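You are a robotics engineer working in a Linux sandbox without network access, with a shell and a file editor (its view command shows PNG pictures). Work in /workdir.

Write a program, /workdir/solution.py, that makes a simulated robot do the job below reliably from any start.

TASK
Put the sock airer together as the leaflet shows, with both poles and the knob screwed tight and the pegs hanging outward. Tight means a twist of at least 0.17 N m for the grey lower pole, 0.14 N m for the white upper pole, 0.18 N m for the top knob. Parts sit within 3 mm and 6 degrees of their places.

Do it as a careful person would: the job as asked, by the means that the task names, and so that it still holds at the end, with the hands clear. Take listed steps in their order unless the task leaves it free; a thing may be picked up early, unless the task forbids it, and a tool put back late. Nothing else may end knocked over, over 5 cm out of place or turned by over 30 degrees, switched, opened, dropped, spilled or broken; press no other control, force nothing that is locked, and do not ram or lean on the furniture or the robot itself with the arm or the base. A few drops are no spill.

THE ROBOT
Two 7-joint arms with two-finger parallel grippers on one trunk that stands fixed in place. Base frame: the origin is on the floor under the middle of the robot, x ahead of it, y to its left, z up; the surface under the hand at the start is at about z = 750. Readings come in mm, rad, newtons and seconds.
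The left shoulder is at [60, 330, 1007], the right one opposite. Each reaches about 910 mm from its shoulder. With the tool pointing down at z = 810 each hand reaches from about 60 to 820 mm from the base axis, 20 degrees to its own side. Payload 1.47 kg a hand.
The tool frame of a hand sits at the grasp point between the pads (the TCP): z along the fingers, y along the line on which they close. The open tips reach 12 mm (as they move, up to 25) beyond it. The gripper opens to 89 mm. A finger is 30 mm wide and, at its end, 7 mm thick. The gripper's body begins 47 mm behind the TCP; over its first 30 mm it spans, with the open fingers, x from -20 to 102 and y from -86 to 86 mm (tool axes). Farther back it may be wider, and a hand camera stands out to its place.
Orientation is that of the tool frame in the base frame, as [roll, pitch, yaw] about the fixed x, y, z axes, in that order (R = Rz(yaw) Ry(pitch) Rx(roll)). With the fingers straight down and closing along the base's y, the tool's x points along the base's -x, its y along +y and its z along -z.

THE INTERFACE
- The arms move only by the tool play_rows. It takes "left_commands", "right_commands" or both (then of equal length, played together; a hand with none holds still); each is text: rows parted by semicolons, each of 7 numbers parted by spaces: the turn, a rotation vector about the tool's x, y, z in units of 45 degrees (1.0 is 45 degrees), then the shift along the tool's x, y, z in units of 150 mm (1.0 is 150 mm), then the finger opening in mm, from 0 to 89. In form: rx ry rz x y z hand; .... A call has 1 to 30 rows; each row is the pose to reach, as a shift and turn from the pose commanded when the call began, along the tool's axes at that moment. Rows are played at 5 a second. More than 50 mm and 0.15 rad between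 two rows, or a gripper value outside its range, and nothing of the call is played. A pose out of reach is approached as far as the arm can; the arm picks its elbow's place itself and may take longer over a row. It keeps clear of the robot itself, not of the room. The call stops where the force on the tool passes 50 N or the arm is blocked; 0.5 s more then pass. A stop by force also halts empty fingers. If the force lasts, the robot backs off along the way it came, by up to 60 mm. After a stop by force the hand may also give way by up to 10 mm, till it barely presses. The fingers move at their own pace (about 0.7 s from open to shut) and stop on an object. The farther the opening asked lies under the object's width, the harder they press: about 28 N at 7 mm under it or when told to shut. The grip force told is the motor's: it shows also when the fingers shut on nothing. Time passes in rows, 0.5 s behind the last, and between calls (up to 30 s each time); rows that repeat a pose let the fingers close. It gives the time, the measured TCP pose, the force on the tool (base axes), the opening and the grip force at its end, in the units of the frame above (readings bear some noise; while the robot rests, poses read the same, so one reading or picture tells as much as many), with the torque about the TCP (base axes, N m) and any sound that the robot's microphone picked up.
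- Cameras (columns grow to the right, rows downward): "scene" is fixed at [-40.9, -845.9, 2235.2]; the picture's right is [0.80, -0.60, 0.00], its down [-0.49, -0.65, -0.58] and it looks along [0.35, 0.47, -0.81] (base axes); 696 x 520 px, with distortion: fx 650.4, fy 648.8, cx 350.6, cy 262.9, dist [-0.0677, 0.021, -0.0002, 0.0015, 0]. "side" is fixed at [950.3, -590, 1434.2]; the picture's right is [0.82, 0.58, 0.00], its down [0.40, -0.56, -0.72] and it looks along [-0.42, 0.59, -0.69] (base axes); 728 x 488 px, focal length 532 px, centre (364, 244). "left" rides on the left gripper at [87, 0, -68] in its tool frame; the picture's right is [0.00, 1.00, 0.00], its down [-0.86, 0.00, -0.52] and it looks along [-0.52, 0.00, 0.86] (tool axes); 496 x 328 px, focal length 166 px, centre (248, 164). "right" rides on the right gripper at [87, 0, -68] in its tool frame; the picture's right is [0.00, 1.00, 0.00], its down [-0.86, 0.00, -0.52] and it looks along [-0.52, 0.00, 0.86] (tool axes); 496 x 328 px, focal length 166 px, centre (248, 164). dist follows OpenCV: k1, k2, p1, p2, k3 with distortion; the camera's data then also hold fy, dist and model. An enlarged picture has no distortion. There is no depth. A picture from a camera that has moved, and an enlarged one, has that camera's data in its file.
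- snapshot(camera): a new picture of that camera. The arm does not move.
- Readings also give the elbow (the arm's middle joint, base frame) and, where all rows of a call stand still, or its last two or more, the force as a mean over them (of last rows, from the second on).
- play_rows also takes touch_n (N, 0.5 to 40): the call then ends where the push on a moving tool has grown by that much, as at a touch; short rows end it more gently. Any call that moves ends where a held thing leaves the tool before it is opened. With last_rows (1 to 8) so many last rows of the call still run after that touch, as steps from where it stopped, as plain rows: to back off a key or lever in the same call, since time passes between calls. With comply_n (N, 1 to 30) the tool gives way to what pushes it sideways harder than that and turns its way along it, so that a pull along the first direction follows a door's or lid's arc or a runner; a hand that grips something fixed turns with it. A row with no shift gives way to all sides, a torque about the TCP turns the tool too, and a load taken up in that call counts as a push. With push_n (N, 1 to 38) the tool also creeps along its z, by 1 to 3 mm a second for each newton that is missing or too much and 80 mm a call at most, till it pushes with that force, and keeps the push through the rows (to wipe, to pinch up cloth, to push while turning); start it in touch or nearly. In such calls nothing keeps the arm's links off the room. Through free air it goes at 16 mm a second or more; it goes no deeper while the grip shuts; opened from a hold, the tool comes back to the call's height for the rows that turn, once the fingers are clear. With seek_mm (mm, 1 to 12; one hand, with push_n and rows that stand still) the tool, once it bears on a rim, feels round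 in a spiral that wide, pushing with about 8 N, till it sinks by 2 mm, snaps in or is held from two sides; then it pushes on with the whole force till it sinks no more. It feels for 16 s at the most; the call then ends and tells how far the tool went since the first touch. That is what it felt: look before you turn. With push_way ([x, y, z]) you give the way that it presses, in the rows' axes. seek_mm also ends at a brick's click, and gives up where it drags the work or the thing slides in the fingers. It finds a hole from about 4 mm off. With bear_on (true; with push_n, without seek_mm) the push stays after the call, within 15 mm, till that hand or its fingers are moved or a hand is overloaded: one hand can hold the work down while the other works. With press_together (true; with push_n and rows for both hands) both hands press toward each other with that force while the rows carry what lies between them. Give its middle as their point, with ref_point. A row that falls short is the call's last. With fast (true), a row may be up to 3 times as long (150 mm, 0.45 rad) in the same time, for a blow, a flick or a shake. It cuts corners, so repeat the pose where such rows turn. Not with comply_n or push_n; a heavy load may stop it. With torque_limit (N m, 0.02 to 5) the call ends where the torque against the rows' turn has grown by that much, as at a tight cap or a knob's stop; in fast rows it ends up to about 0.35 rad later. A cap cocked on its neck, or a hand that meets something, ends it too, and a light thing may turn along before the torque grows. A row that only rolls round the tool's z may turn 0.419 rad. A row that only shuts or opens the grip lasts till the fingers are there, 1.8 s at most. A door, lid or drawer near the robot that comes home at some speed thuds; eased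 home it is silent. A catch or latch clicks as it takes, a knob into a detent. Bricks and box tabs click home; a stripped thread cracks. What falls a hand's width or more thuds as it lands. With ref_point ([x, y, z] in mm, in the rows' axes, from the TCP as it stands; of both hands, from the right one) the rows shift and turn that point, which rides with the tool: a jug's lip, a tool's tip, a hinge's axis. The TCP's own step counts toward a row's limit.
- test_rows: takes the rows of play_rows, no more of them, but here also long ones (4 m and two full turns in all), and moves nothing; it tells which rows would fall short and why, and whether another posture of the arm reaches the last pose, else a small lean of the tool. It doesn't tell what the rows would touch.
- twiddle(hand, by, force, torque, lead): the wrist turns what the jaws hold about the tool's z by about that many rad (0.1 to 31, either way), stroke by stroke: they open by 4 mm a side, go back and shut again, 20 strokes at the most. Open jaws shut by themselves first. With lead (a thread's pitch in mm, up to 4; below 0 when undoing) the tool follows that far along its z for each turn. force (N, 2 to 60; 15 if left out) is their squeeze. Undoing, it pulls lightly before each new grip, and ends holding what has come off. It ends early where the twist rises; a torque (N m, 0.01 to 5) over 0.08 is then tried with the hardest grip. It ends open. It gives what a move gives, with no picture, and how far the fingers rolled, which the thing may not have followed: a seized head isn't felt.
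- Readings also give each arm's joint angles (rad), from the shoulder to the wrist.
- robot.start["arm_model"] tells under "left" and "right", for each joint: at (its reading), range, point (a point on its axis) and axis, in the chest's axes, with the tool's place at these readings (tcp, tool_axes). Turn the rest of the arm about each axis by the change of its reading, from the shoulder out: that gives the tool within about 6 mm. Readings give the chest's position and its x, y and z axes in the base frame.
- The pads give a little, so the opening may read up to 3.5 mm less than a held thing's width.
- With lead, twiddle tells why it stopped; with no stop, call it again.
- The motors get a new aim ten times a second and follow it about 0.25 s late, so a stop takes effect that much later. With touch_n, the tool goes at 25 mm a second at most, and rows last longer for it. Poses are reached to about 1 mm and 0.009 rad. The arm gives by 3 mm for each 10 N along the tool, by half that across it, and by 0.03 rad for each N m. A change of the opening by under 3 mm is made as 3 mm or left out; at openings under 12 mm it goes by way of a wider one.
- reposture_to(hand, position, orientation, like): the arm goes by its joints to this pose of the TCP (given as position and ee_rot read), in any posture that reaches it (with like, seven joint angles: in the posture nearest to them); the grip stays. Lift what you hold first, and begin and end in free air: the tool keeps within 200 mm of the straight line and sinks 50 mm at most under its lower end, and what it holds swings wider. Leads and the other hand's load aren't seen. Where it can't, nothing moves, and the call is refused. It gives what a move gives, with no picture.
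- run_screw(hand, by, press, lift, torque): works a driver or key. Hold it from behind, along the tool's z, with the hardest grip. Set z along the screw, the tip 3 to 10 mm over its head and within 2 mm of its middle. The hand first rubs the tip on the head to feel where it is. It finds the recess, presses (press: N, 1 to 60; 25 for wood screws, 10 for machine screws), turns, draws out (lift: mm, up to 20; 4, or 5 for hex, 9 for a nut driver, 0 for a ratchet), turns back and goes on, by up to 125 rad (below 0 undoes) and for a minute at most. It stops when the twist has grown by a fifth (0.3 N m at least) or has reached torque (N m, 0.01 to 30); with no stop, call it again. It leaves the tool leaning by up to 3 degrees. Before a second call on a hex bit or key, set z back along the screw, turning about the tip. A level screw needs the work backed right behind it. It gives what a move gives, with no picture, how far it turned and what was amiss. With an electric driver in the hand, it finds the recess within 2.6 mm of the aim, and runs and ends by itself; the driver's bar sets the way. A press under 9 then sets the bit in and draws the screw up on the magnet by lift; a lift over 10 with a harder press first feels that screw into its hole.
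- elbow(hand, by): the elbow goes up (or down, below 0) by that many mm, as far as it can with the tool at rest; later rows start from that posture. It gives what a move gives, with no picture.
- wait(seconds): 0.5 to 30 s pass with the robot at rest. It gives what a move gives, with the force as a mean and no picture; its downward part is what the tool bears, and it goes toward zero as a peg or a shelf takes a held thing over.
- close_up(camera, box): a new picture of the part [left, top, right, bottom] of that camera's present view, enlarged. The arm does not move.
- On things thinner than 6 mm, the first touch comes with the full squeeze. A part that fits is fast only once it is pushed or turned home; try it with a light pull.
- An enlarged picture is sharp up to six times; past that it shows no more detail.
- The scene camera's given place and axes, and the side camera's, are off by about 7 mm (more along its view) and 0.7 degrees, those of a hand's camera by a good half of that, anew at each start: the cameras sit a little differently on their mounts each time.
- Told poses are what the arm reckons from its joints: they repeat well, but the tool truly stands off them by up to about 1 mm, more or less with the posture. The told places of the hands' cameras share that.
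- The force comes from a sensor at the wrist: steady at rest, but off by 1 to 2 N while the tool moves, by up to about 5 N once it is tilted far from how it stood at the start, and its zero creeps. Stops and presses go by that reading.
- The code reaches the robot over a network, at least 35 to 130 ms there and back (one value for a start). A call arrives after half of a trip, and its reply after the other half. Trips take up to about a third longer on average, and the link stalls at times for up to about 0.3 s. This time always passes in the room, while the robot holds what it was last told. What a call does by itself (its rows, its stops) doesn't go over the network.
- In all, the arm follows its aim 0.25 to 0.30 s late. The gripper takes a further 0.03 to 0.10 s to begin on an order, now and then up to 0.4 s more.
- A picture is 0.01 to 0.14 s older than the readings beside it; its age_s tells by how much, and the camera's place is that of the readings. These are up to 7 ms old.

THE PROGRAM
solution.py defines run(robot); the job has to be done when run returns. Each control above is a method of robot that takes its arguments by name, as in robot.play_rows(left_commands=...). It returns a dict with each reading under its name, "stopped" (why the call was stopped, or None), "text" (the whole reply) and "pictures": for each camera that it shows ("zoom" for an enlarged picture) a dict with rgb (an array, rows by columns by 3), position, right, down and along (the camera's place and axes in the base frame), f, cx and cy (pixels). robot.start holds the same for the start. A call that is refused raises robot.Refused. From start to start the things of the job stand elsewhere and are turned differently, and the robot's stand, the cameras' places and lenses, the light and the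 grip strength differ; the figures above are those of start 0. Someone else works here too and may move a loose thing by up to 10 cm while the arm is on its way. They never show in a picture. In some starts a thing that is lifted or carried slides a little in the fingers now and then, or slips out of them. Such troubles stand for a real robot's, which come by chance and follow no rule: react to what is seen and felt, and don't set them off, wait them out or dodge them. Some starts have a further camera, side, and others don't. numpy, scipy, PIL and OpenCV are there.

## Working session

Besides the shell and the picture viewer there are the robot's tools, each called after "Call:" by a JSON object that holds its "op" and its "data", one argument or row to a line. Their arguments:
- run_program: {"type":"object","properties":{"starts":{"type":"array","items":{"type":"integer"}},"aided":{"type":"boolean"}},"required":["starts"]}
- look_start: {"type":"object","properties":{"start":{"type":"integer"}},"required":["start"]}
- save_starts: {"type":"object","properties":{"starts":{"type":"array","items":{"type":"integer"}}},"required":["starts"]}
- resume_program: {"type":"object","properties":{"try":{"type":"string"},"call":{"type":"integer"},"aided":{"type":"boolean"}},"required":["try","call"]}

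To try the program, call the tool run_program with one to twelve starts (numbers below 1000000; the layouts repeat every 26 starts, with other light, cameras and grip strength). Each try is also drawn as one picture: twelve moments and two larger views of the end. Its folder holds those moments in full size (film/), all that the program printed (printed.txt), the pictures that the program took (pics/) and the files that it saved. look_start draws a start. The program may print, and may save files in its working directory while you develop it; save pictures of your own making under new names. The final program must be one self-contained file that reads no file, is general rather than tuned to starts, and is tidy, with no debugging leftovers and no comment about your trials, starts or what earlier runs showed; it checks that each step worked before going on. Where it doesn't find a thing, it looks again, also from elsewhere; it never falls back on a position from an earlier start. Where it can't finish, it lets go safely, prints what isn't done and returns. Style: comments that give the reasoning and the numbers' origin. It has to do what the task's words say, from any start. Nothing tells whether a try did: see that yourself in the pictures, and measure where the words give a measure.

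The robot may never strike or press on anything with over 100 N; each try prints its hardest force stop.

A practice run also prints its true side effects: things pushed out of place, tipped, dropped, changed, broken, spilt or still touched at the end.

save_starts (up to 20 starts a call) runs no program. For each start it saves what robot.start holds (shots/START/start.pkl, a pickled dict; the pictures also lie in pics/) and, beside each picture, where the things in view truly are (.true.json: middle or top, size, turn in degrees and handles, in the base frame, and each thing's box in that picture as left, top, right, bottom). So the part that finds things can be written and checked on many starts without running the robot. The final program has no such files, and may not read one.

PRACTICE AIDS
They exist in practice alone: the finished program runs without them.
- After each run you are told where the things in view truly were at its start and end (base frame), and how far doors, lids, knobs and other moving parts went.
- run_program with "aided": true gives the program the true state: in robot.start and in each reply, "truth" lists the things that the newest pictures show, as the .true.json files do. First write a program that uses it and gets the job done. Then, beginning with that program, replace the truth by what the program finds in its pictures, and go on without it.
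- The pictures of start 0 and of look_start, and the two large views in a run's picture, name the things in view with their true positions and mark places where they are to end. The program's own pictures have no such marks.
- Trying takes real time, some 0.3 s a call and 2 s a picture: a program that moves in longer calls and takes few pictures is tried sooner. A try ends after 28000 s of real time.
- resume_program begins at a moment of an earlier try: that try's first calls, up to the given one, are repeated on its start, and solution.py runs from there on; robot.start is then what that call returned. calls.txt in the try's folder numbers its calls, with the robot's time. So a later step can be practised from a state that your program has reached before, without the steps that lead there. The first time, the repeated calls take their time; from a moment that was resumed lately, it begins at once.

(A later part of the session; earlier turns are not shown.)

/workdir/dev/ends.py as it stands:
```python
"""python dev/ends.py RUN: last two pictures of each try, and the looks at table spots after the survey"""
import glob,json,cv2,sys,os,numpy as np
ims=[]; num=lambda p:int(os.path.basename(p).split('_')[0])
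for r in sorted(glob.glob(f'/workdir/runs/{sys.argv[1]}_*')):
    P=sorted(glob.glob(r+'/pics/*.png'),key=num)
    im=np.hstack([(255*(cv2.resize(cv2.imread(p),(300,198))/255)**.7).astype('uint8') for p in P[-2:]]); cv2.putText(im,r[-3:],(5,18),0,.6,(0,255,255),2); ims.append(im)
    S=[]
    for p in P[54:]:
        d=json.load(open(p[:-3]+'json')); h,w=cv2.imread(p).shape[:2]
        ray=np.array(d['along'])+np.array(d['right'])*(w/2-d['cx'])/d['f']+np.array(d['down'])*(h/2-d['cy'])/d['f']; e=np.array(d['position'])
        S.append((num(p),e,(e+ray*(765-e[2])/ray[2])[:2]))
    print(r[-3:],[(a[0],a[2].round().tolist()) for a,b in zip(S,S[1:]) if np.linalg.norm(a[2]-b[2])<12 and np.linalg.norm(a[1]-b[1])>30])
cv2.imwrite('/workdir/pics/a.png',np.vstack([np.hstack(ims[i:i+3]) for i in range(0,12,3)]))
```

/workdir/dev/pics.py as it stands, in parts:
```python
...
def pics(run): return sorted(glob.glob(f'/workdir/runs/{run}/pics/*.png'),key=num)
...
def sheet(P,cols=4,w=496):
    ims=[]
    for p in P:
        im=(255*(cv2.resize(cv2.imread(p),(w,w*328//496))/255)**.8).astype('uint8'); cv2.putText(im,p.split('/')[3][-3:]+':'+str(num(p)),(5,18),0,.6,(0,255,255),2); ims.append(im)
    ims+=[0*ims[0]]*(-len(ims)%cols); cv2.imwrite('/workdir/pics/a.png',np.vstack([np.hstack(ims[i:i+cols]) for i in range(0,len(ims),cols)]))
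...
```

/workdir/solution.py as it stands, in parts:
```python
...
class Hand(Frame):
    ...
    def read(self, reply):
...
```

Call:
{"op": "run_program", "data": {
  "starts": [214,223,224,225,226,227,228,229,230,233,240]
}}

```text
start 214: the program ran to its end; ended at 2005 s after 1243 calls; force stops 0; side effects: none; picture: runs/023_start214/film.png
truly, at the start (base frame, mm): airer foot middle [709.0, -50.0, 767.0], turned 13.0 degrees; drip dish middle [713.0, 255.0, 767.0], turned 90.0 degrees; slotted hub middle [538.0, 264.0, 772.0], turned 82.0 degrees; lock disc middle [515.0, 160.0, 766.0], turned 90.0 degrees; airer arm middle [498.0, -264.0, 781.0], turned -95.0 degrees; hanging peg middle [434.0, -379.0, 758.0], turned 45.0 degrees; airer arm middle [550.0, -271.0, 781.0], turned -90.0 degrees; hanging peg middle [497.0, -354.0, 764.0], turned 18.0 degrees; airer arm middle [600.0, -271.0, 781.0], turned -90.0 degrees; hanging peg middle [593.0, -449.0, 763.0], turned -57.0 degrees; airer arm middle [650.0, -271.0, 781.0], turned -90.0 degrees; hanging peg middle [674.0, -471.0, 758.0], turned -10.0 degrees; airer arm middle [700.0, -267.0, 781.0], turned -90.0 degrees; hanging peg middle [801.0, -364.0, 760.0], turned -11.0 degrees; airer arm middle [750.0, -271.0, 781.0], turned -90.0 degrees; hanging peg middle [723.0, -357.0, 764.0], turned 162.0 degrees
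truly, at the end (base frame, mm): airer foot middle [516.0, -50.0, 767.0], turned 20.0 degrees; drip dish middle [517.0, -50.0, 775.0], turned -10.0 degrees; slotted hub middle [516.0, -50.0, 919.0], turned 28.0 degrees; lock disc middle [516.0, -50.0, 943.0], turned 56.0 degrees; airer arm middle [578.0, -89.0, 929.0], turned -32.0 degrees; hanging peg middle [405.0, -110.0, 923.0], turned -152.0 degrees; airer arm middle [519.0, 23.0, 929.0], turned 88.0 degrees; hanging peg middle [511.0, -176.0, 923.0], turned -92.0 degrees; airer arm middle [452.0, -84.0, 928.0], turned -152.0 degrees; hanging peg middle [628.0, 8.0, 923.0], turned 28.0 degrees; airer arm middle [580.0, -16.0, 928.0], turned 28.0 degrees; hanging peg middle [623.0, -118.0, 923.0], turned -33.0 degrees; airer arm middle [455.0, -11.0, 928.0], turned 147.0 degrees; hanging peg middle [521.0, 77.0, 923.0], turned 88.0 degrees; airer arm middle [513.0, -123.0, 928.0], turned -92.0 degrees; hanging peg middle [409.0, 18.0, 923.0], turned 147.0 degrees
Trying again: the peg does not go down.
The airer is put together.

start 223: the program ran to its end; ended at 1983 s after 1237 calls; force stops 0; side effects: none; picture: runs/023_start223/film.png
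truly, at the start (base frame, mm): airer foot middle [655.0, 86.0, 767.0], turned 76.0 degrees; drip dish middle [718.0, 420.0, 767.0], turned 30.0 degrees; slotted hub middle [572.0, 477.0, 772.0], turned -93.0 degrees; lock disc middle [416.0, 319.0, 766.0], turned 87.0 degrees; airer arm middle [450.0, -121.0, 781.0], turned -90.0 degrees; hanging peg middle [601.0, -276.0, 764.0], turned -5.0 degrees; airer arm middle [500.0, -121.0, 781.0], turned -90.0 degrees; hanging peg middle [589.0, -225.0, 790.0], turned 81.0 degrees; airer arm middle [550.0, -121.0, 781.0], turned -90.0 degrees; hanging peg middle [574.0, -305.0, 771.0], turned -168.0 degrees; airer arm middle [600.0, -121.0, 781.0], turned -90.0 degrees; hanging peg middle [500.0, -325.0, 758.0], turned -173.0 degrees; airer arm middle [650.0, -121.0, 781.0], turned -90.0 degrees; hanging peg middle [737.0, -202.0, 763.0], turned 2.0 degrees; airer arm middle [700.0, -121.0, 781.0], turned -90.0 degrees; hanging peg middle [791.0, -237.0, 758.0], turned -114.0 degrees
truly, at the end (base frame, mm): airer foot middle [466.0, 35.0, 767.0], turned 69.0 degrees; drip dish middle [466.0, 35.0, 775.0], turned -49.0 degrees; slotted hub middle [466.0, 35.0, 919.0], turned -143.0 degrees; lock disc middle [466.0, 34.0, 943.0], turned 42.0 degrees; airer arm middle [525.0, 79.0, 929.0], turned 37.0 degrees; hanging peg middle [366.0, -42.0, 923.0], turned -143.0 degrees; airer arm middle [399.0, 63.0, 928.0], turned 157.0 degrees; hanging peg middle [483.0, -91.0, 923.0], turned -83.0 degrees; airer arm middle [534.0, 7.0, 928.0], turned -23.0 degrees; hanging peg middle [350.0, 85.0, 923.0], turned 157.0 degrees; airer arm middle [476.0, -37.0, 928.0], turned -83.0 degrees; hanging peg middle [567.0, 111.0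, 923.0], turned 37.0 degrees; airer arm middle [457.0, 107.0, 928.0], turned 97.0 degrees; hanging peg middle [583.0, -14.0, 923.0], turned -23.0 degrees; airer arm middle [408.0, -9.0, 928.0], turned -143.0 degrees; hanging peg middle [450.0, 160.0, 923.0], turned 97.0 degrees
Trying again: the peg is not where it was.
Trying again: the peg does not go down.
Trying again: the peg does not go down.
Trying again: the peg does not go down.
Trying again: the peg does not go down.
Trying again: the peg does not go down.
The airer is put together.

start 224: the program ran to its end; ended at 2057 s after 1231 calls; force stops 0; side effects: none; picture: runs/023_start224/film.png
truly, at the start (base frame, mm): airer foot middle [687.0, -109.0, 767.0], turned 78.0 degrees; drip dish middle [788.0, 221.0, 767.0], turned 168.0 degrees; slotted hub middle [538.0, 275.0, 772.0], turned 160.0 degrees; lock disc middle [490.0, 75.0, 766.0], turned 139.0 degrees; airer arm middle [500.0, -321.0, 781.0], turned -90.0 degrees; hanging peg middle [657.0, -476.0, 764.0], turned -133.0 degrees; airer arm middle [550.0, -321.0, 781.0], turned -90.0 degrees; hanging peg middle [710.0, -485.0, 764.0], turned -47.0 degrees; airer arm middle [600.0, -321.0, 781.0], turned -90.0 degrees; hanging peg middle [548.0, -482.0, 764.0], turned 59.0 degrees; airer arm middle [650.0, -321.0, 781.0], turned -90.0 degrees; hanging peg middle [487.0, -506.0, 763.0], turned -106.0 degrees; airer arm middle [700.0, -321.0, 781.0], turned -90.0 degrees; hanging peg middle [722.0, -406.0, 764.0], turned 84.0 degrees; airer arm middle [750.0, -321.0, 781.0], turned -90.0 degrees; hanging peg middle [831.0, -436.0, 758.0], turned -136.0 degrees
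truly, at the end (base frame, mm): airer foot middle [516.0, -140.0, 767.0], turned 70.0 degrees; drip dish middle [516.0, -140.0, 775.0], turned 108.0 degrees; slotted hub middle [516.0, -140.0, 919.0], turned 124.0 degrees; lock disc middle [516.0, -140.0, 943.0], turned 20.0 degrees; airer arm middle [548.0, -74.0, 929.0], turned 64.0 degrees; hanging peg middle [572.0, -26.0, 923.0], turned 64.0 degrees; airer arm middle [557.0, -200.0, 928.0], turned -56.0 degrees; hanging peg middle [586.0, -245.0, 923.0], turned -56.0 degrees; airer arm middle [476.0, -79.0, 928.0], turned 124.0 degrees; hanging peg middle [446.0, -34.0, 923.0], turned 124.0 degrees; airer arm middle [443.0, -145.0, 928.0], turned -176.0 degrees; hanging peg middle [461.0, -254.0, 923.0], turned -116.0 degrees; airer arm middle [589.0, -135.0, 928.0], turned 4.0 degrees; hanging peg middle [390.0, -148.0, 923.0], turned -176.0 degrees; airer arm middle [484.0, -205.0, 928.0], turned -116.0 degrees; hanging peg middle [642.0, -130.0, 923.0], turned 4.0 degrees
Trying again: the peg is not where it was.
The airer is put together.

start 225: the program ran to its end; ended at 1949 s after 1247 calls; force stops 0; side effects: none; picture: runs/023_start225/film.png
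truly, at the start (base frame, mm): airer foot middle [697.0, -62.0, 767.0], turned -127.0 degrees; drip dish middle [693.0, 287.0, 767.0], turned 94.0 degrees; slotted hub middle [535.0, 295.0, 772.0], turned -138.0 degrees; lock disc middle [491.0, 173.0, 766.0], turned 23.0 degrees; airer arm middle [503.0, -267.0, 781.0], turned -89.0 degrees; hanging peg middle [584.0, -473.0, 756.0], turned 85.0 degrees; airer arm middle [553.0, -266.0, 781.0], turned -89.0 degrees; hanging peg middle [491.0, -363.0, 764.0], turned -92.0 degrees; airer arm middle [603.0, -265.0, 781.0], turned -89.0 degrees; hanging peg middle [643.0, -448.0, 764.0], turned 150.0 degrees; airer arm middle [653.0, -264.0, 781.0], turned -89.0 degrees; hanging peg middle [506.0, -429.0, 764.0], turned -39.0 degrees; airer arm middle [703.0, -263.0, 781.0], turned -89.0 degrees; hanging peg middle [839.0, -368.0, 758.0], turned 74.0 degrees; airer arm middle [753.0, -262.0, 781.0], turned -89.0 degrees; hanging peg middle [748.0, -336.0, 764.0], turned -67.0 degrees
truly, at the end (base frame, mm): airer foot middle [520.0, -42.0, 767.0], turned -135.0 degrees; drip dish middle [519.0, -42.0, 775.0], turned -7.0 degrees; slotted hub middle [520.0, -42.0, 919.0], turned 171.0 degrees; lock disc middle [520.0, -43.0, 943.0], turned -8.0 degrees; airer arm middle [592.0, -54.0, 929.0], turned -9.0 degrees; hanging peg middle [565.0, -161.0, 923.0], turned -69.0 degrees; airer arm middle [494.0, 26.0, 928.0], turned 111.0 degrees; hanging peg middle [396.0, -21.0, 923.0], turned 171.0 degrees; airer arm middle [546.0, -110.0, 928.0], turned -69.0 degrees; hanging peg middle [600.0, 56.0, 923.0], turned 51.0 degrees; airer arm middle [474.0, -99.0, 928.0], turned -129.0 degrees; hanging peg middle [475.0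, 76.0, 923.0], turned 111.0 degrees; airer arm middle [566.0, 14.0, 928.0], turned 51.0 degrees; hanging peg middle [645.0, -63.0, 923.0], turned -9.0 degrees; airer arm middle [448.0, -30.0, 928.0], turned 171.0 degrees; hanging peg middle [440.0, -140.0, 923.0], turned -129.0 degrees
The airer is put together.

start 226: the program ran to its end; ended at 2017 s after 1237 calls; force stops 0; side effects: none; picture: runs/023_start226/film.png
truly, at the start (base frame, mm): airer foot middle [640.0, 92.0, 767.0], turned -73.0 degrees; drip dish middle [763.0, 383.0, 767.0], turned -11.0 degrees; slotted hub middle [572.0, 419.0, 772.0], turned -9.0 degrees; lock disc middle [455.0, 351.0, 764.0], turned 129.0 degrees; airer arm middle [500.0, -121.0, 781.0], turned -90.0 degrees; hanging peg middle [641.0, -290.0, 764.0], turned -60.0 degrees; airer arm middle [550.0, -121.0, 781.0], turned -90.0 degrees; hanging peg middle [508.0, -273.0, 764.0], turned 103.0 degrees; airer arm middle [600.0, -121.0, 781.0], turned -90.0 degrees; hanging peg middle [602.0, -288.0, 764.0], turned 158.0 degrees; airer arm middle [650.0, -121.0, 781.0], turned -90.0 degrees; hanging peg middle [568.0, -333.0, 758.0], turned 31.0 degrees; airer arm middle [700.0, -121.0, 781.0], turned -90.0 degrees; hanging peg middle [783.0, -207.0, 763.0], turned 4.0 degrees; airer arm middle [750.0, -121.0, 781.0], turned -90.0 degrees; hanging peg middle [822.0, -261.0, 756.0], turned -125.0 degrees
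truly, at the end (base frame, mm): airer foot middle [518.0, 36.0, 767.0], turned -78.0 degrees; drip dish middle [518.0, 36.0, 775.0], turned -93.0 degrees; slotted hub middle [518.0, 36.0, 919.0], turned -61.0 degrees; lock disc middle [518.0, 35.0, 943.0], turned 80.0 degrees; airer arm middle [556.0, 98.0, 929.0], turned 59.0 degrees; hanging peg middle [453.0, -72.0, 923.0], turned -121.0 degrees; airer arm middle [553.0, -28.0, 928.0], turned -61.0 degrees; hanging peg middle [392.0, 38.0, 923.0], turned 179.0 degrees; airer arm middle [483.0, 100.0, 929.0], turned 119.0 degrees; hanging peg middle [579.0, -75.0, 923.0], turned -61.0 degrees; airer arm middle [481.0, -26.0, 929.0], turned -121.0 degrees; hanging peg middle [458.0, 147.0, 923.0], turned 119.0 degrees; airer arm middle [591.0, 34.0, 929.0], turned -1.0 degrees; hanging peg middle [645.0, 33.0, 923.0], turned -1.0 degrees; airer arm middle [445.0, 37.0, 929.0], turned 179.0 degrees; hanging peg middle [584.0, 144.0, 923.0], turned 59.0 degrees
The airer is put together.

start 227: the program ran to its end; ended at 1945 s after 1264 calls; force stops 0; side effects: none; picture: runs/023_start227/film.png
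truly, at the start (base frame, mm): airer foot middle [665.0, -117.0, 767.0], turned -73.0 degrees; drip dish middle [752.0, 212.0, 765.0], turned 76.0 degrees; slotted hub middle [436.0, 213.0, 772.0], turned 131.0 degrees; lock disc middle [431.0, 58.0, 766.0], turned -77.0 degrees; airer arm middle [450.0, -321.0, 781.0], turned -90.0 degrees; hanging peg middle [643.0, -500.0, 764.0], turned -133.0 degrees; airer arm middle [500.0, -321.0, 781.0], turned -90.0 degrees; hanging peg middle [578.0, -393.0, 764.0], turned -52.0 degrees; airer arm middle [549.0, -319.0, 781.0], turned -92.0 degrees; hanging peg middle [533.0, -509.0, 763.0], turned -47.0 degrees; airer arm middle [600.0, -320.0, 781.0], turned -90.0 degrees; hanging peg middle [548.0, -467.0, 764.0], turned -45.0 degrees; airer arm middle [650.0, -321.0, 781.0], turned -90.0 degrees; hanging peg middle [759.0, -324.0, 764.0], turned 168.0 degrees; airer arm middle [700.0, -321.0, 781.0], turned -90.0 degrees; hanging peg middle [780.0, -398.0, 758.0], turned -154.0 degrees
truly, at the end (base frame, mm): airer foot middle [465.0, -142.0, 767.0], turned -65.0 degrees; drip dish middle [465.0, -143.0, 775.0], turned 16.0 degrees; slotted hub middle [465.0, -142.0, 919.0], turned 85.0 degrees; lock disc middle [465.0, -143.0, 943.0], turned -93.0 degrees; airer arm middle [472.0, -70.0, 928.0], turned 85.0 degrees; hanging peg middle [570.0, -214.0, 923.0], turned -35.0 degrees; airer arm middle [526.0, -184.0, 929.0], turned -35.0 degrees; hanging peg middle [455.0, -269.0, 923.0], turned -95.0 degrees; airer arm middle [406.0, -101.0, 928.0], turned 145.0 degrees; hanging peg middle [362.0, -70.0, 923.0], turned 145.0 degrees; airer arm middle [400.0, -174.0, 929.0], turned -155.0 degrees; hanging peg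 middle [351.0, -197.0, 923.0], turned -155.0 degrees; airer arm middle [460.0, -215.0, 929.0], turned -95.0 degrees; hanging peg middle [476.0, -16.0, 923.0], turned 85.0 degrees; airer arm middle [531.0, -111.0, 928.0], turned 26.0 degrees; hanging peg middle [580.0, -88.0, 923.0], turned 26.0 degrees
The airer is put together.

start 228: the program ran to its end; ended at 1898 s after 1200 calls; force stops 0; side effects: none; picture: runs/023_start228/film.png
truly, at the start (base frame, mm): airer foot middle [684.0, -52.0, 767.0], turned 79.0 degrees; drip dish middle [853.0, 286.0, 765.0], turned 116.0 degrees; slotted hub middle [559.0, 265.0, 772.0], turned 126.0 degrees; lock disc middle [564.0, 96.0, 766.0], turned -81.0 degrees; airer arm middle [550.0, -271.0, 781.0], turned -90.0 degrees; hanging peg middle [549.0, -488.0, 756.0], turned 122.0 degrees; airer arm middle [600.0, -271.0, 781.0], turned -90.0 degrees; hanging peg middle [595.0, -351.0, 764.0], turned -112.0 degrees; airer arm middle [650.0, -271.0, 781.0], turned -90.0 degrees; hanging peg middle [693.0, -477.0, 758.0], turned -11.0 degrees; airer arm middle [700.0, -271.0, 781.0], turned -90.0 degrees; hanging peg middle [752.0, -495.0, 756.0], turned -46.0 degrees; airer arm middle [750.0, -271.0, 781.0], turned -90.0 degrees; hanging peg middle [750.0, -396.0, 792.0], turned -90.0 degrees; airer arm middle [800.0, -271.0, 781.0], turned -90.0 degrees; hanging peg middle [803.0, -423.0, 764.0], turned 80.0 degrees
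truly, at the end (base frame, mm): airer foot middle [567.0, -113.0, 767.0], turned 75.0 degrees; drip dish middle [567.0, -114.0, 775.0], turned 93.0 degrees; slotted hub middle [567.0, -113.0, 919.0], turned -114.0 degrees; lock disc middle [567.0, -113.0, 943.0], turned 121.0 degrees; airer arm middle [639.0, -105.0, 928.0], turned 6.0 degrees; hanging peg middle [441.0, -127.0, 923.0], turned -174.0 degrees; airer arm middle [494.0, -121.0, 929.0], turned -174.0 degrees; hanging peg middle [515.0, -229.0, 923.0], turned -114.0 degrees; airer arm middle [596.0, -47.0, 928.0], turned 66.0 degrees; hanging peg middle [492.0, -11.0, 923.0], turned 126.0 degrees; airer arm middle [610.0, -172.0, 928.0], turned -54.0 degrees; hanging peg middle [692.0, -99.0, 923.0], turned 6.0 degrees; airer arm middle [524.0, -55.0, 929.0], turned 126.0 degrees; hanging peg middle [641.0, -216.0, 923.0], turned -54.0 degrees; airer arm middle [537.0, -180.0, 928.0], turned -114.0 degrees; hanging peg middle [618.0, 2.0, 923.0], turned 66.0 degrees
Trying again: there is no getting at the peg.
The airer is put together.

start 229: the program ran to its end; ended at 1914 s after 1169 calls; force stops 0; side effects: none; picture: runs/023_start229/film.png
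truly, at the start (base frame, mm): airer foot middle [681.0, 111.0, 767.0], turned 5.0 degrees; drip dish middle [727.0, 407.0, 767.0], turned -60.0 degrees; slotted hub middle [562.0, 458.0, 772.0], turned 123.0 degrees; lock disc middle [543.0, 346.0, 766.0], turned -21.0 degrees; airer arm middle [500.0, -121.0, 781.0], turned -90.0 degrees; hanging peg middle [453.0, -103.0, 762.0], turned -61.0 degrees; airer arm middle [550.0, -121.0, 781.0], turned -90.0 degrees; hanging peg middle [675.0, -330.0, 758.0], turned 115.0 degrees; airer arm middle [600.0, -121.0, 781.0], turned -90.0 degrees; hanging peg middle [769.0, -321.0, 756.0], turned -107.0 degrees; airer arm middle [650.0, -121.0, 781.0], turned -90.0 degrees; hanging peg middle [548.0, -317.0, 760.0], turned -89.0 degrees; airer arm middle [700.0, -121.0, 781.0], turned -90.0 degrees; hanging peg middle [823.0, -283.0, 756.0], turned 47.0 degrees; airer arm middle [750.0, -121.0, 781.0], turned -90.0 degrees; hanging peg middle [824.0, -163.0, 756.0], turned 111.0 degrees
truly, at the end (base frame, mm): airer foot middle [513.0, 79.0, 767.0], turned -2.0 degrees; drip dish middle [514.0, 78.0, 775.0], turned -139.0 degrees; slotted hub middle [514.0, 78.0, 919.0], turned 79.0 degrees; lock disc middle [514.0, 79.0, 943.0], turned -46.0 degrees; airer arm middle [528.0, 150.0, 928.0], turned 79.0 degrees; hanging peg middle [489.0, -46.0, 923.0], turned -101.0 degrees; airer arm middle [569.0, 30.0, 929.0], turned -41.0 degrees; hanging peg middle [633.0, 119.0, 923.0], turned 19.0 degrees; airer arm middle [459.0, 126.0, 928.0], turned 139.0 degrees; hanging peg middle [418.0, 162.0, 923.0], turned 139.0 degrees; airer arm middle [445.0, 55.0, 928.0], turned -161.0 degrees; hanging peg middle [394.0,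 37.0, 923.0], turned -161.0 degrees; airer arm middle [500.0, 7.0, 928.0], turned -101.0 degrees; hanging peg middle [538.0, 202.0, 923.0], turned 79.0 degrees; airer arm middle [583.0, 102.0, 928.0], turned 19.0 degrees; hanging peg middle [609.0, -5.0, 923.0], turned -41.0 degrees
Trying again: lifting the arm was stopped: stopped in row 4 (right hand): the held thing left the tool; the commanded pose is now the measured one.
The arm has slipped out of the fingers.
The airer is put together.

start 230: the program ran to its end; ended at 1934 s after 1212 calls; force stops 0; side effects: none; picture: runs/023_start230/film.png
truly, at the start (base frame, mm): airer foot middle [695.0, -44.0, 767.0], turned -2.0 degrees; drip dish middle [763.0, 305.0, 767.0], turned 90.0 degrees; slotted hub middle [599.0, 376.0, 772.0], turned -125.0 degrees; lock disc middle [519.0, 241.0, 766.0], turned -62.0 degrees; airer arm middle [550.0, -221.0, 781.0], turned -90.0 degrees; hanging peg middle [772.0, -428.0, 756.0], turned -113.0 degrees; airer arm middle [600.0, -221.0, 781.0], turned -90.0 degrees; hanging peg middle [484.0, -328.0, 756.0], turned 38.0 degrees; airer arm middle [650.0, -221.0, 781.0], turned -90.0 degrees; hanging peg middle [562.0, -390.0, 764.0], turned 29.0 degrees; airer arm middle [700.0, -221.0, 781.0], turned -90.0 degrees; hanging peg middle [583.0, -297.0, 764.0], turned -2.0 degrees; airer arm middle [750.0, -221.0, 781.0], turned -90.0 degrees; hanging peg middle [733.0, -379.0, 764.0], turned -49.0 degrees; airer arm middle [800.0, -221.0, 781.0], turned -90.0 degrees; hanging peg middle [766.0, -310.0, 764.0], turned 62.0 degrees
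truly, at the end (base frame, mm): airer foot middle [568.0, -13.0, 767.0], turned 4.0 degrees; drip dish middle [569.0, -13.0, 775.0], turned 89.0 degrees; slotted hub middle [569.0, -14.0, 919.0], turned -162.0 degrees; lock disc middle [569.0, -14.0, 943.0], turned -87.0 degrees; airer arm middle [584.0, 58.0, 928.0], turned 78.0 degrees; hanging peg middle [663.0, -99.0, 923.0], turned -42.0 degrees; airer arm middle [623.0, -62.0, 929.0], turned -42.0 degrees; hanging peg middle [595.0, 110.0, 923.0], turned 78.0 degrees; airer arm middle [499.0, -36.0, 928.0], turned -162.0 degrees; hanging peg middle [543.0, -138.0, 923.0], turned -102.0 degrees; airer arm middle [638.0, 8.0, 928.0], turned 18.0 degrees; hanging peg middle [448.0, -52.0, 923.0], turned -162.0 degrees; airer arm middle [515.0, 35.0, 928.0], turned 138.0 degrees; hanging peg middle [689.0, 24.0, 923.0], turned 18.0 degrees; airer arm middle [554.0, -85.0, 928.0], turned -102.0 degrees; hanging peg middle [475.0, 72.0, 923.0], turned 138.0 degrees
Trying again: the dish is not where it was.
The airer is put together.

start 233: the program ran to its end; ended at 2126 s after 1270 calls; force stops 0; side effects: none; picture: runs/023_start233/film.png
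truly, at the start (base frame, mm): airer foot middle [705.0, 98.0, 767.0], turned 174.0 degrees; drip dish middle [809.0, 434.0, 765.0], turned 139.0 degrees; slotted hub middle [520.0, 465.0, 772.0], turned -94.0 degrees; lock disc middle [480.0, 351.0, 766.0], turned -57.0 degrees; airer arm middle [500.0, -121.0, 781.0], turned -90.0 degrees; hanging peg middle [685.0, -282.0, 764.0], turned -164.0 degrees; airer arm middle [550.0, -121.0, 781.0], turned -90.0 degrees; hanging peg middle [723.0, -296.0, 764.0], turned -147.0 degrees; airer arm middle [600.0, -121.0, 781.0], turned -90.0 degrees; hanging peg middle [480.0, -297.0, 764.0], turned 5.0 degrees; airer arm middle [650.0, -121.0, 781.0], turned -90.0 degrees; hanging peg middle [587.0, -317.0, 762.0], turned 37.0 degrees; airer arm middle [700.0, -121.0, 781.0], turned -90.0 degrees; hanging peg middle [823.0, -278.0, 758.0], turned 155.0 degrees; airer arm middle [750.0, -121.0, 781.0], turned -90.0 degrees; hanging peg middle [763.0, -215.0, 764.0], turned 94.0 degrees
truly, at the end (base frame, mm): airer foot middle [518.0, 36.0, 767.0], turned 164.0 degrees; drip dish middle [518.0, 36.0, 775.0], turned 100.0 degrees; slotted hub middle [518.0, 36.0, 919.0], turned -148.0 degrees; lock disc middle [518.0, 36.0, 943.0], turned -110.0 degrees; airer arm middle [579.0, 74.0, 929.0], turned 32.0 degrees; hanging peg middle [629.0, -24.0, 923.0], turned -28.0 degrees; airer arm middle [456.0, -3.0, 929.0], turned -148.0 degrees; hanging peg middle [625.0, 102.0, 923.0], turned 32.0 degrees; airer arm middle [581.0, 2.0, 928.0], turned -28.0 degrees; hanging peg middle [410.0, -32.0, 923.0], turned -148.0 degrees; airer arm middle [515.0, 108.0, 929.0], turned 92.0 degrees; hanging peg middle [406.0, 95.0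, 923.0], turned 152.0 degrees; airer arm middle [520.0, -37.0, 929.0], turned -88.0 degrees; hanging peg middle [514.0, 162.0, 923.0], turned 92.0 degrees; airer arm middle [453.0, 70.0, 929.0], turned 152.0 degrees; hanging peg middle [522.0, -91.0, 923.0], turned -88.0 degrees
Trying again: lifting the white pole was stopped: stopped in row 6 (left hand): the held thing left the tool; the commanded pose is now the measured one.
Trying again: the knob is not where it was.
The airer is put together.

start 240: the program ran to its end; ended at 1961 s after 1231 calls; force stops 0; side effects: none; picture: runs/023_start240/film.png
truly, at the start (base frame, mm): airer foot middle [709.0, -50.0, 767.0], turned 13.0 degrees; drip dish middle [713.0, 255.0, 767.0], turned 90.0 degrees; slotted hub middle [538.0, 264.0, 772.0], turned 82.0 degrees; lock disc middle [515.0, 160.0, 766.0], turned 90.0 degrees; airer arm middle [498.0, -264.0, 781.0], turned -95.0 degrees; hanging peg middle [434.0, -379.0, 758.0], turned 45.0 degrees; airer arm middle [550.0, -271.0, 781.0], turned -90.0 degrees; hanging peg middle [497.0, -354.0, 764.0], turned 18.0 degrees; airer arm middle [600.0, -271.0, 781.0], turned -90.0 degrees; hanging peg middle [593.0, -449.0, 763.0], turned -57.0 degrees; airer arm middle [650.0, -271.0, 781.0], turned -90.0 degrees; hanging peg middle [674.0, -471.0, 758.0], turned -10.0 degrees; airer arm middle [700.0, -267.0, 781.0], turned -90.0 degrees; hanging peg middle [801.0, -364.0, 760.0], turned -11.0 degrees; airer arm middle [750.0, -271.0, 781.0], turned -90.0 degrees; hanging peg middle [723.0, -357.0, 764.0], turned 162.0 degrees
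truly, at the end (base frame, mm): airer foot middle [516.0, -49.0, 767.0], turned 18.0 degrees; drip dish middle [517.0, -50.0, 775.0], turned -12.0 degrees; slotted hub middle [517.0, -49.0, 919.0], turned 38.0 degrees; lock disc middle [517.0, -49.0, 943.0], turned 67.0 degrees; airer arm middle [584.0, -76.0, 928.0], turned -22.0 degrees; hanging peg middle [399.0, -2.0, 923.0], turned 158.0 degrees; airer arm middle [506.0, 23.0, 929.0], turned 98.0 degrees; hanging peg middle [534.0, -175.0, 923.0], turned -82.0 degrees; airer arm middle [459.0, -94.0, 928.0], turned -142.0 degrees; hanging peg middle [616.0, 28.0, 923.0], turned 38.0 degrees; airer arm middle [574.0, -4.0, 928.0], turned 38.0 degrees; hanging peg middle [634.0, -97.0, 923.0], turned -22.0 degrees; airer arm middle [449.0, -22.0, 928.0], turned 158.0 degrees; hanging peg middle [499.0, 76.0, 923.0], turned 98.0 degrees; airer arm middle [527.0, -122.0, 928.0], turned -82.0 degrees; hanging peg middle [417.0, -128.0, 923.0], turned -142.0 degrees
The airer is put together.
```

```bash
cd /workdir; cmp solution.py dev/v023/solution.py && echo same; python dev/ends.py 023 >/dev/null; python - <<'E'
import cv2,glob,numpy as np
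ims=[]
for r in sorted(glob.glob('/workdir/runs/023_start*')):
    im=cv2.imread(r+'/film.png')[400:600,986:1254]; im=cv2.resize(im,None,fx=1.75,fy=1.75,interpolation=cv2.INTER_CUBIC); cv2.putText(im,r[-3:],(5,20),0,.7,(0,255,255),2); ims.append(im)
ims+=[0*ims[0]]*(-len(ims)%4); cv2.imwrite('/workdir/pics/b.png',np.vstack([np.hstack(ims[i:i+4]) for i in range(0,len(ims),4)]))
E
```

```text
sameTraceback (most recent call last):
  File "/workdir/dev/ends.py", line 13, in <module>
    cv2.imwrite('/workdir/pics/a.png',np.vstack([np.hstack(ims[i:i+3]) for i in range(0,12,3)]))
                                      ~~~~~~~~~^^^^^^^^^^^^^^^^^^^^^^^^^^^^^^^^^^^^^^^^^^^^^^^^
    return _nx.concatenate(arrs, 0, dtype=dtype, casting=casting)
           ~~~~~~~~~~~~~~~^^^^^^^^^^^^^^^^^^^^^^^^^^^^^^^^^^^^^^^
ValueError: all the input array dimensions except for the concatenation axis must match exactly, but along dimension 1, the array at index 0 has size 1800 and the array at index 3 has size 1200
```

View /workdir/pics/a.png

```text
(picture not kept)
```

View /workdir/pics/b.png

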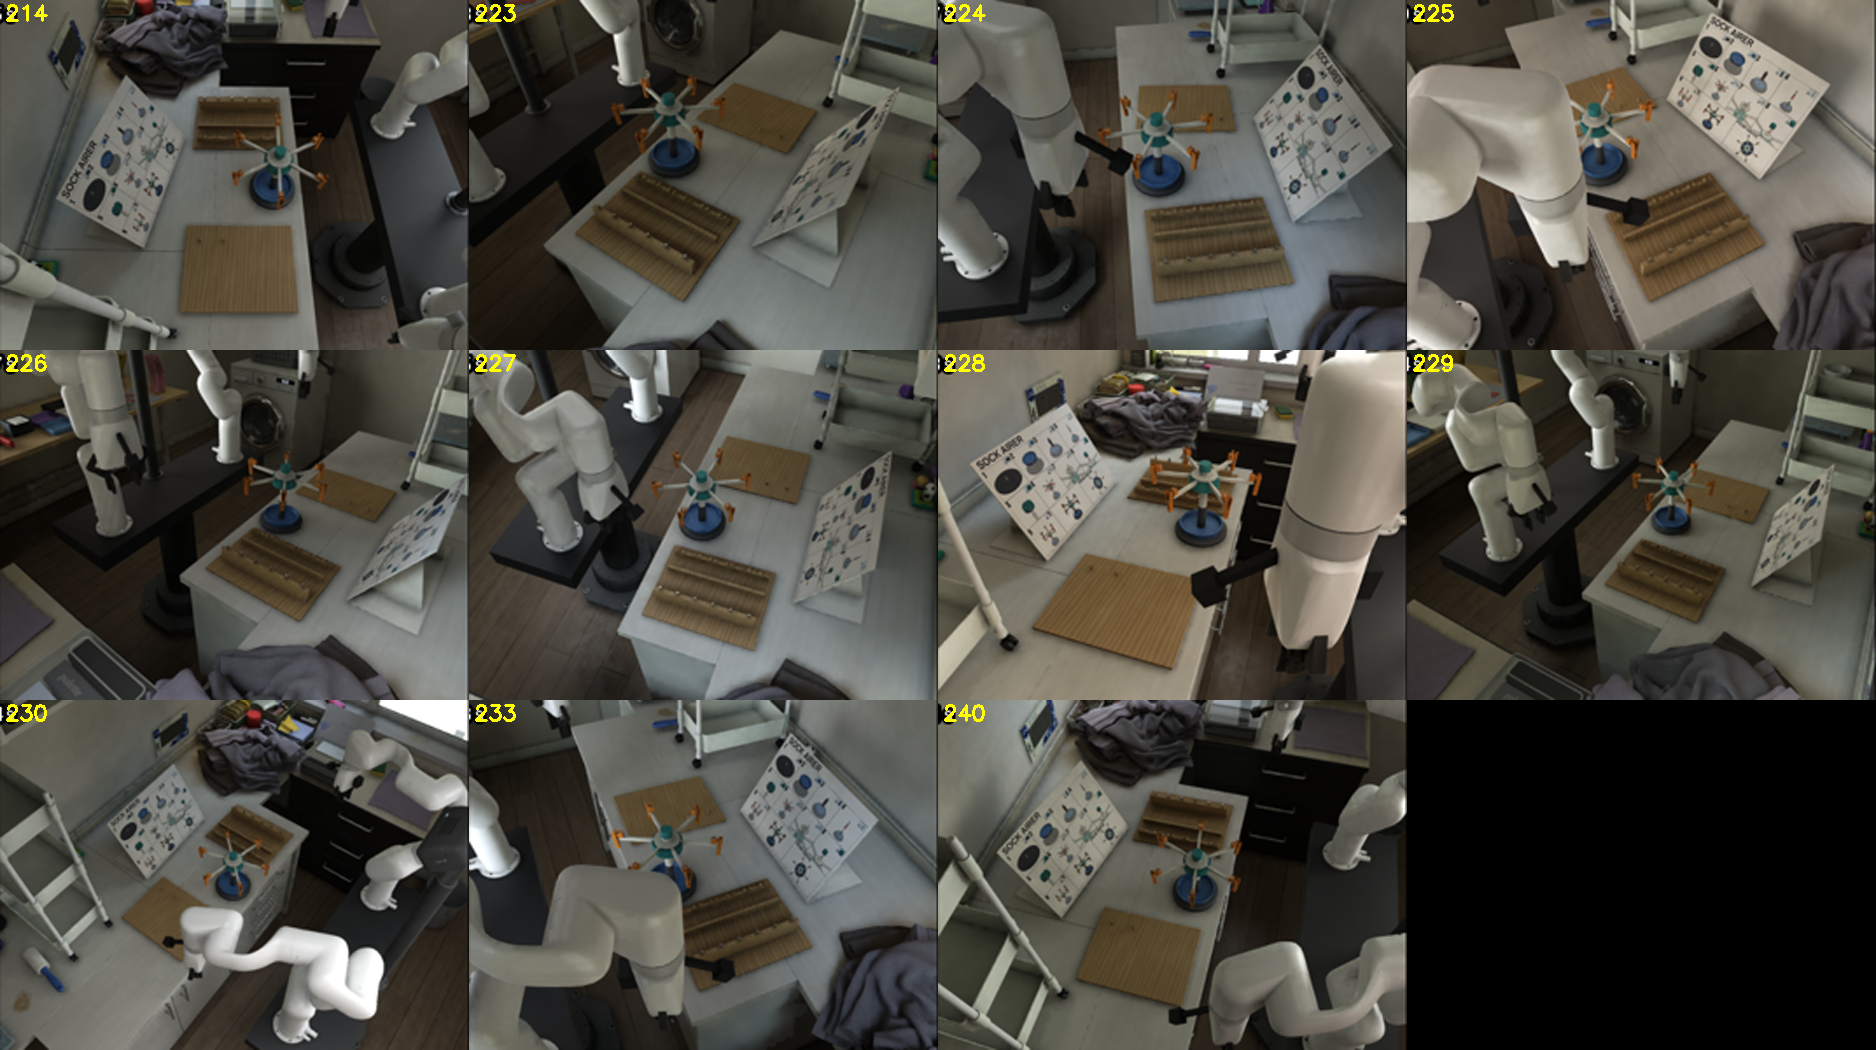

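```bash
cd /workdir; python - <<'E'
import os,glob,json,cv2,numpy as np
exec(open('/workdir/dev/pics.py').read())
sheet([pics(os.path.basename(r))[-1] for r in sorted(glob.glob('/workdir/runs/023_start*'))],cols=4,w=400)
E
cmp solution.py dev/v023/solution.py && echo same
```

```text
same
```

View /workdir/pics/a.png

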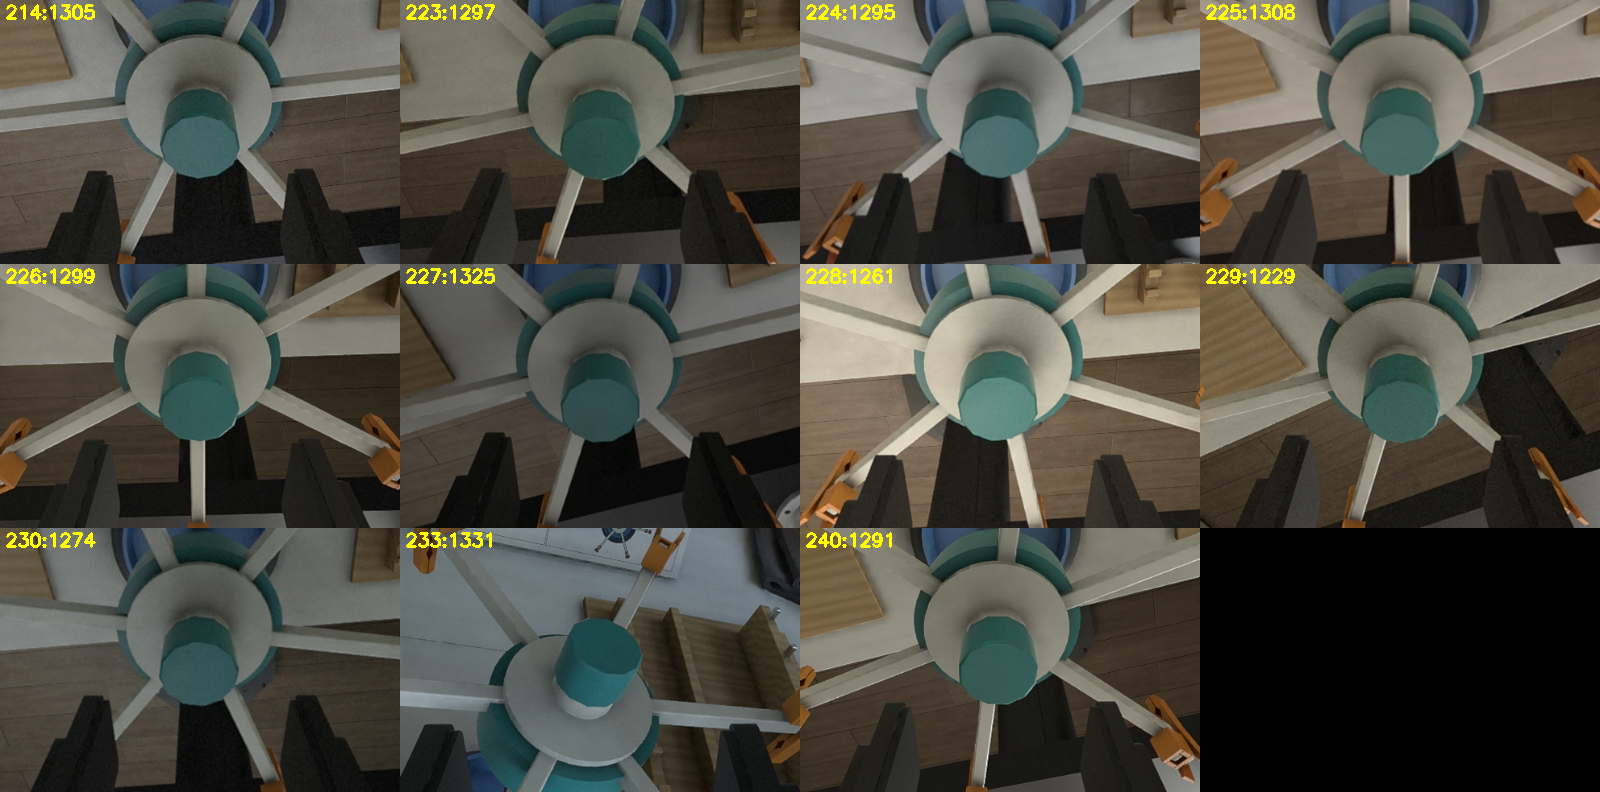

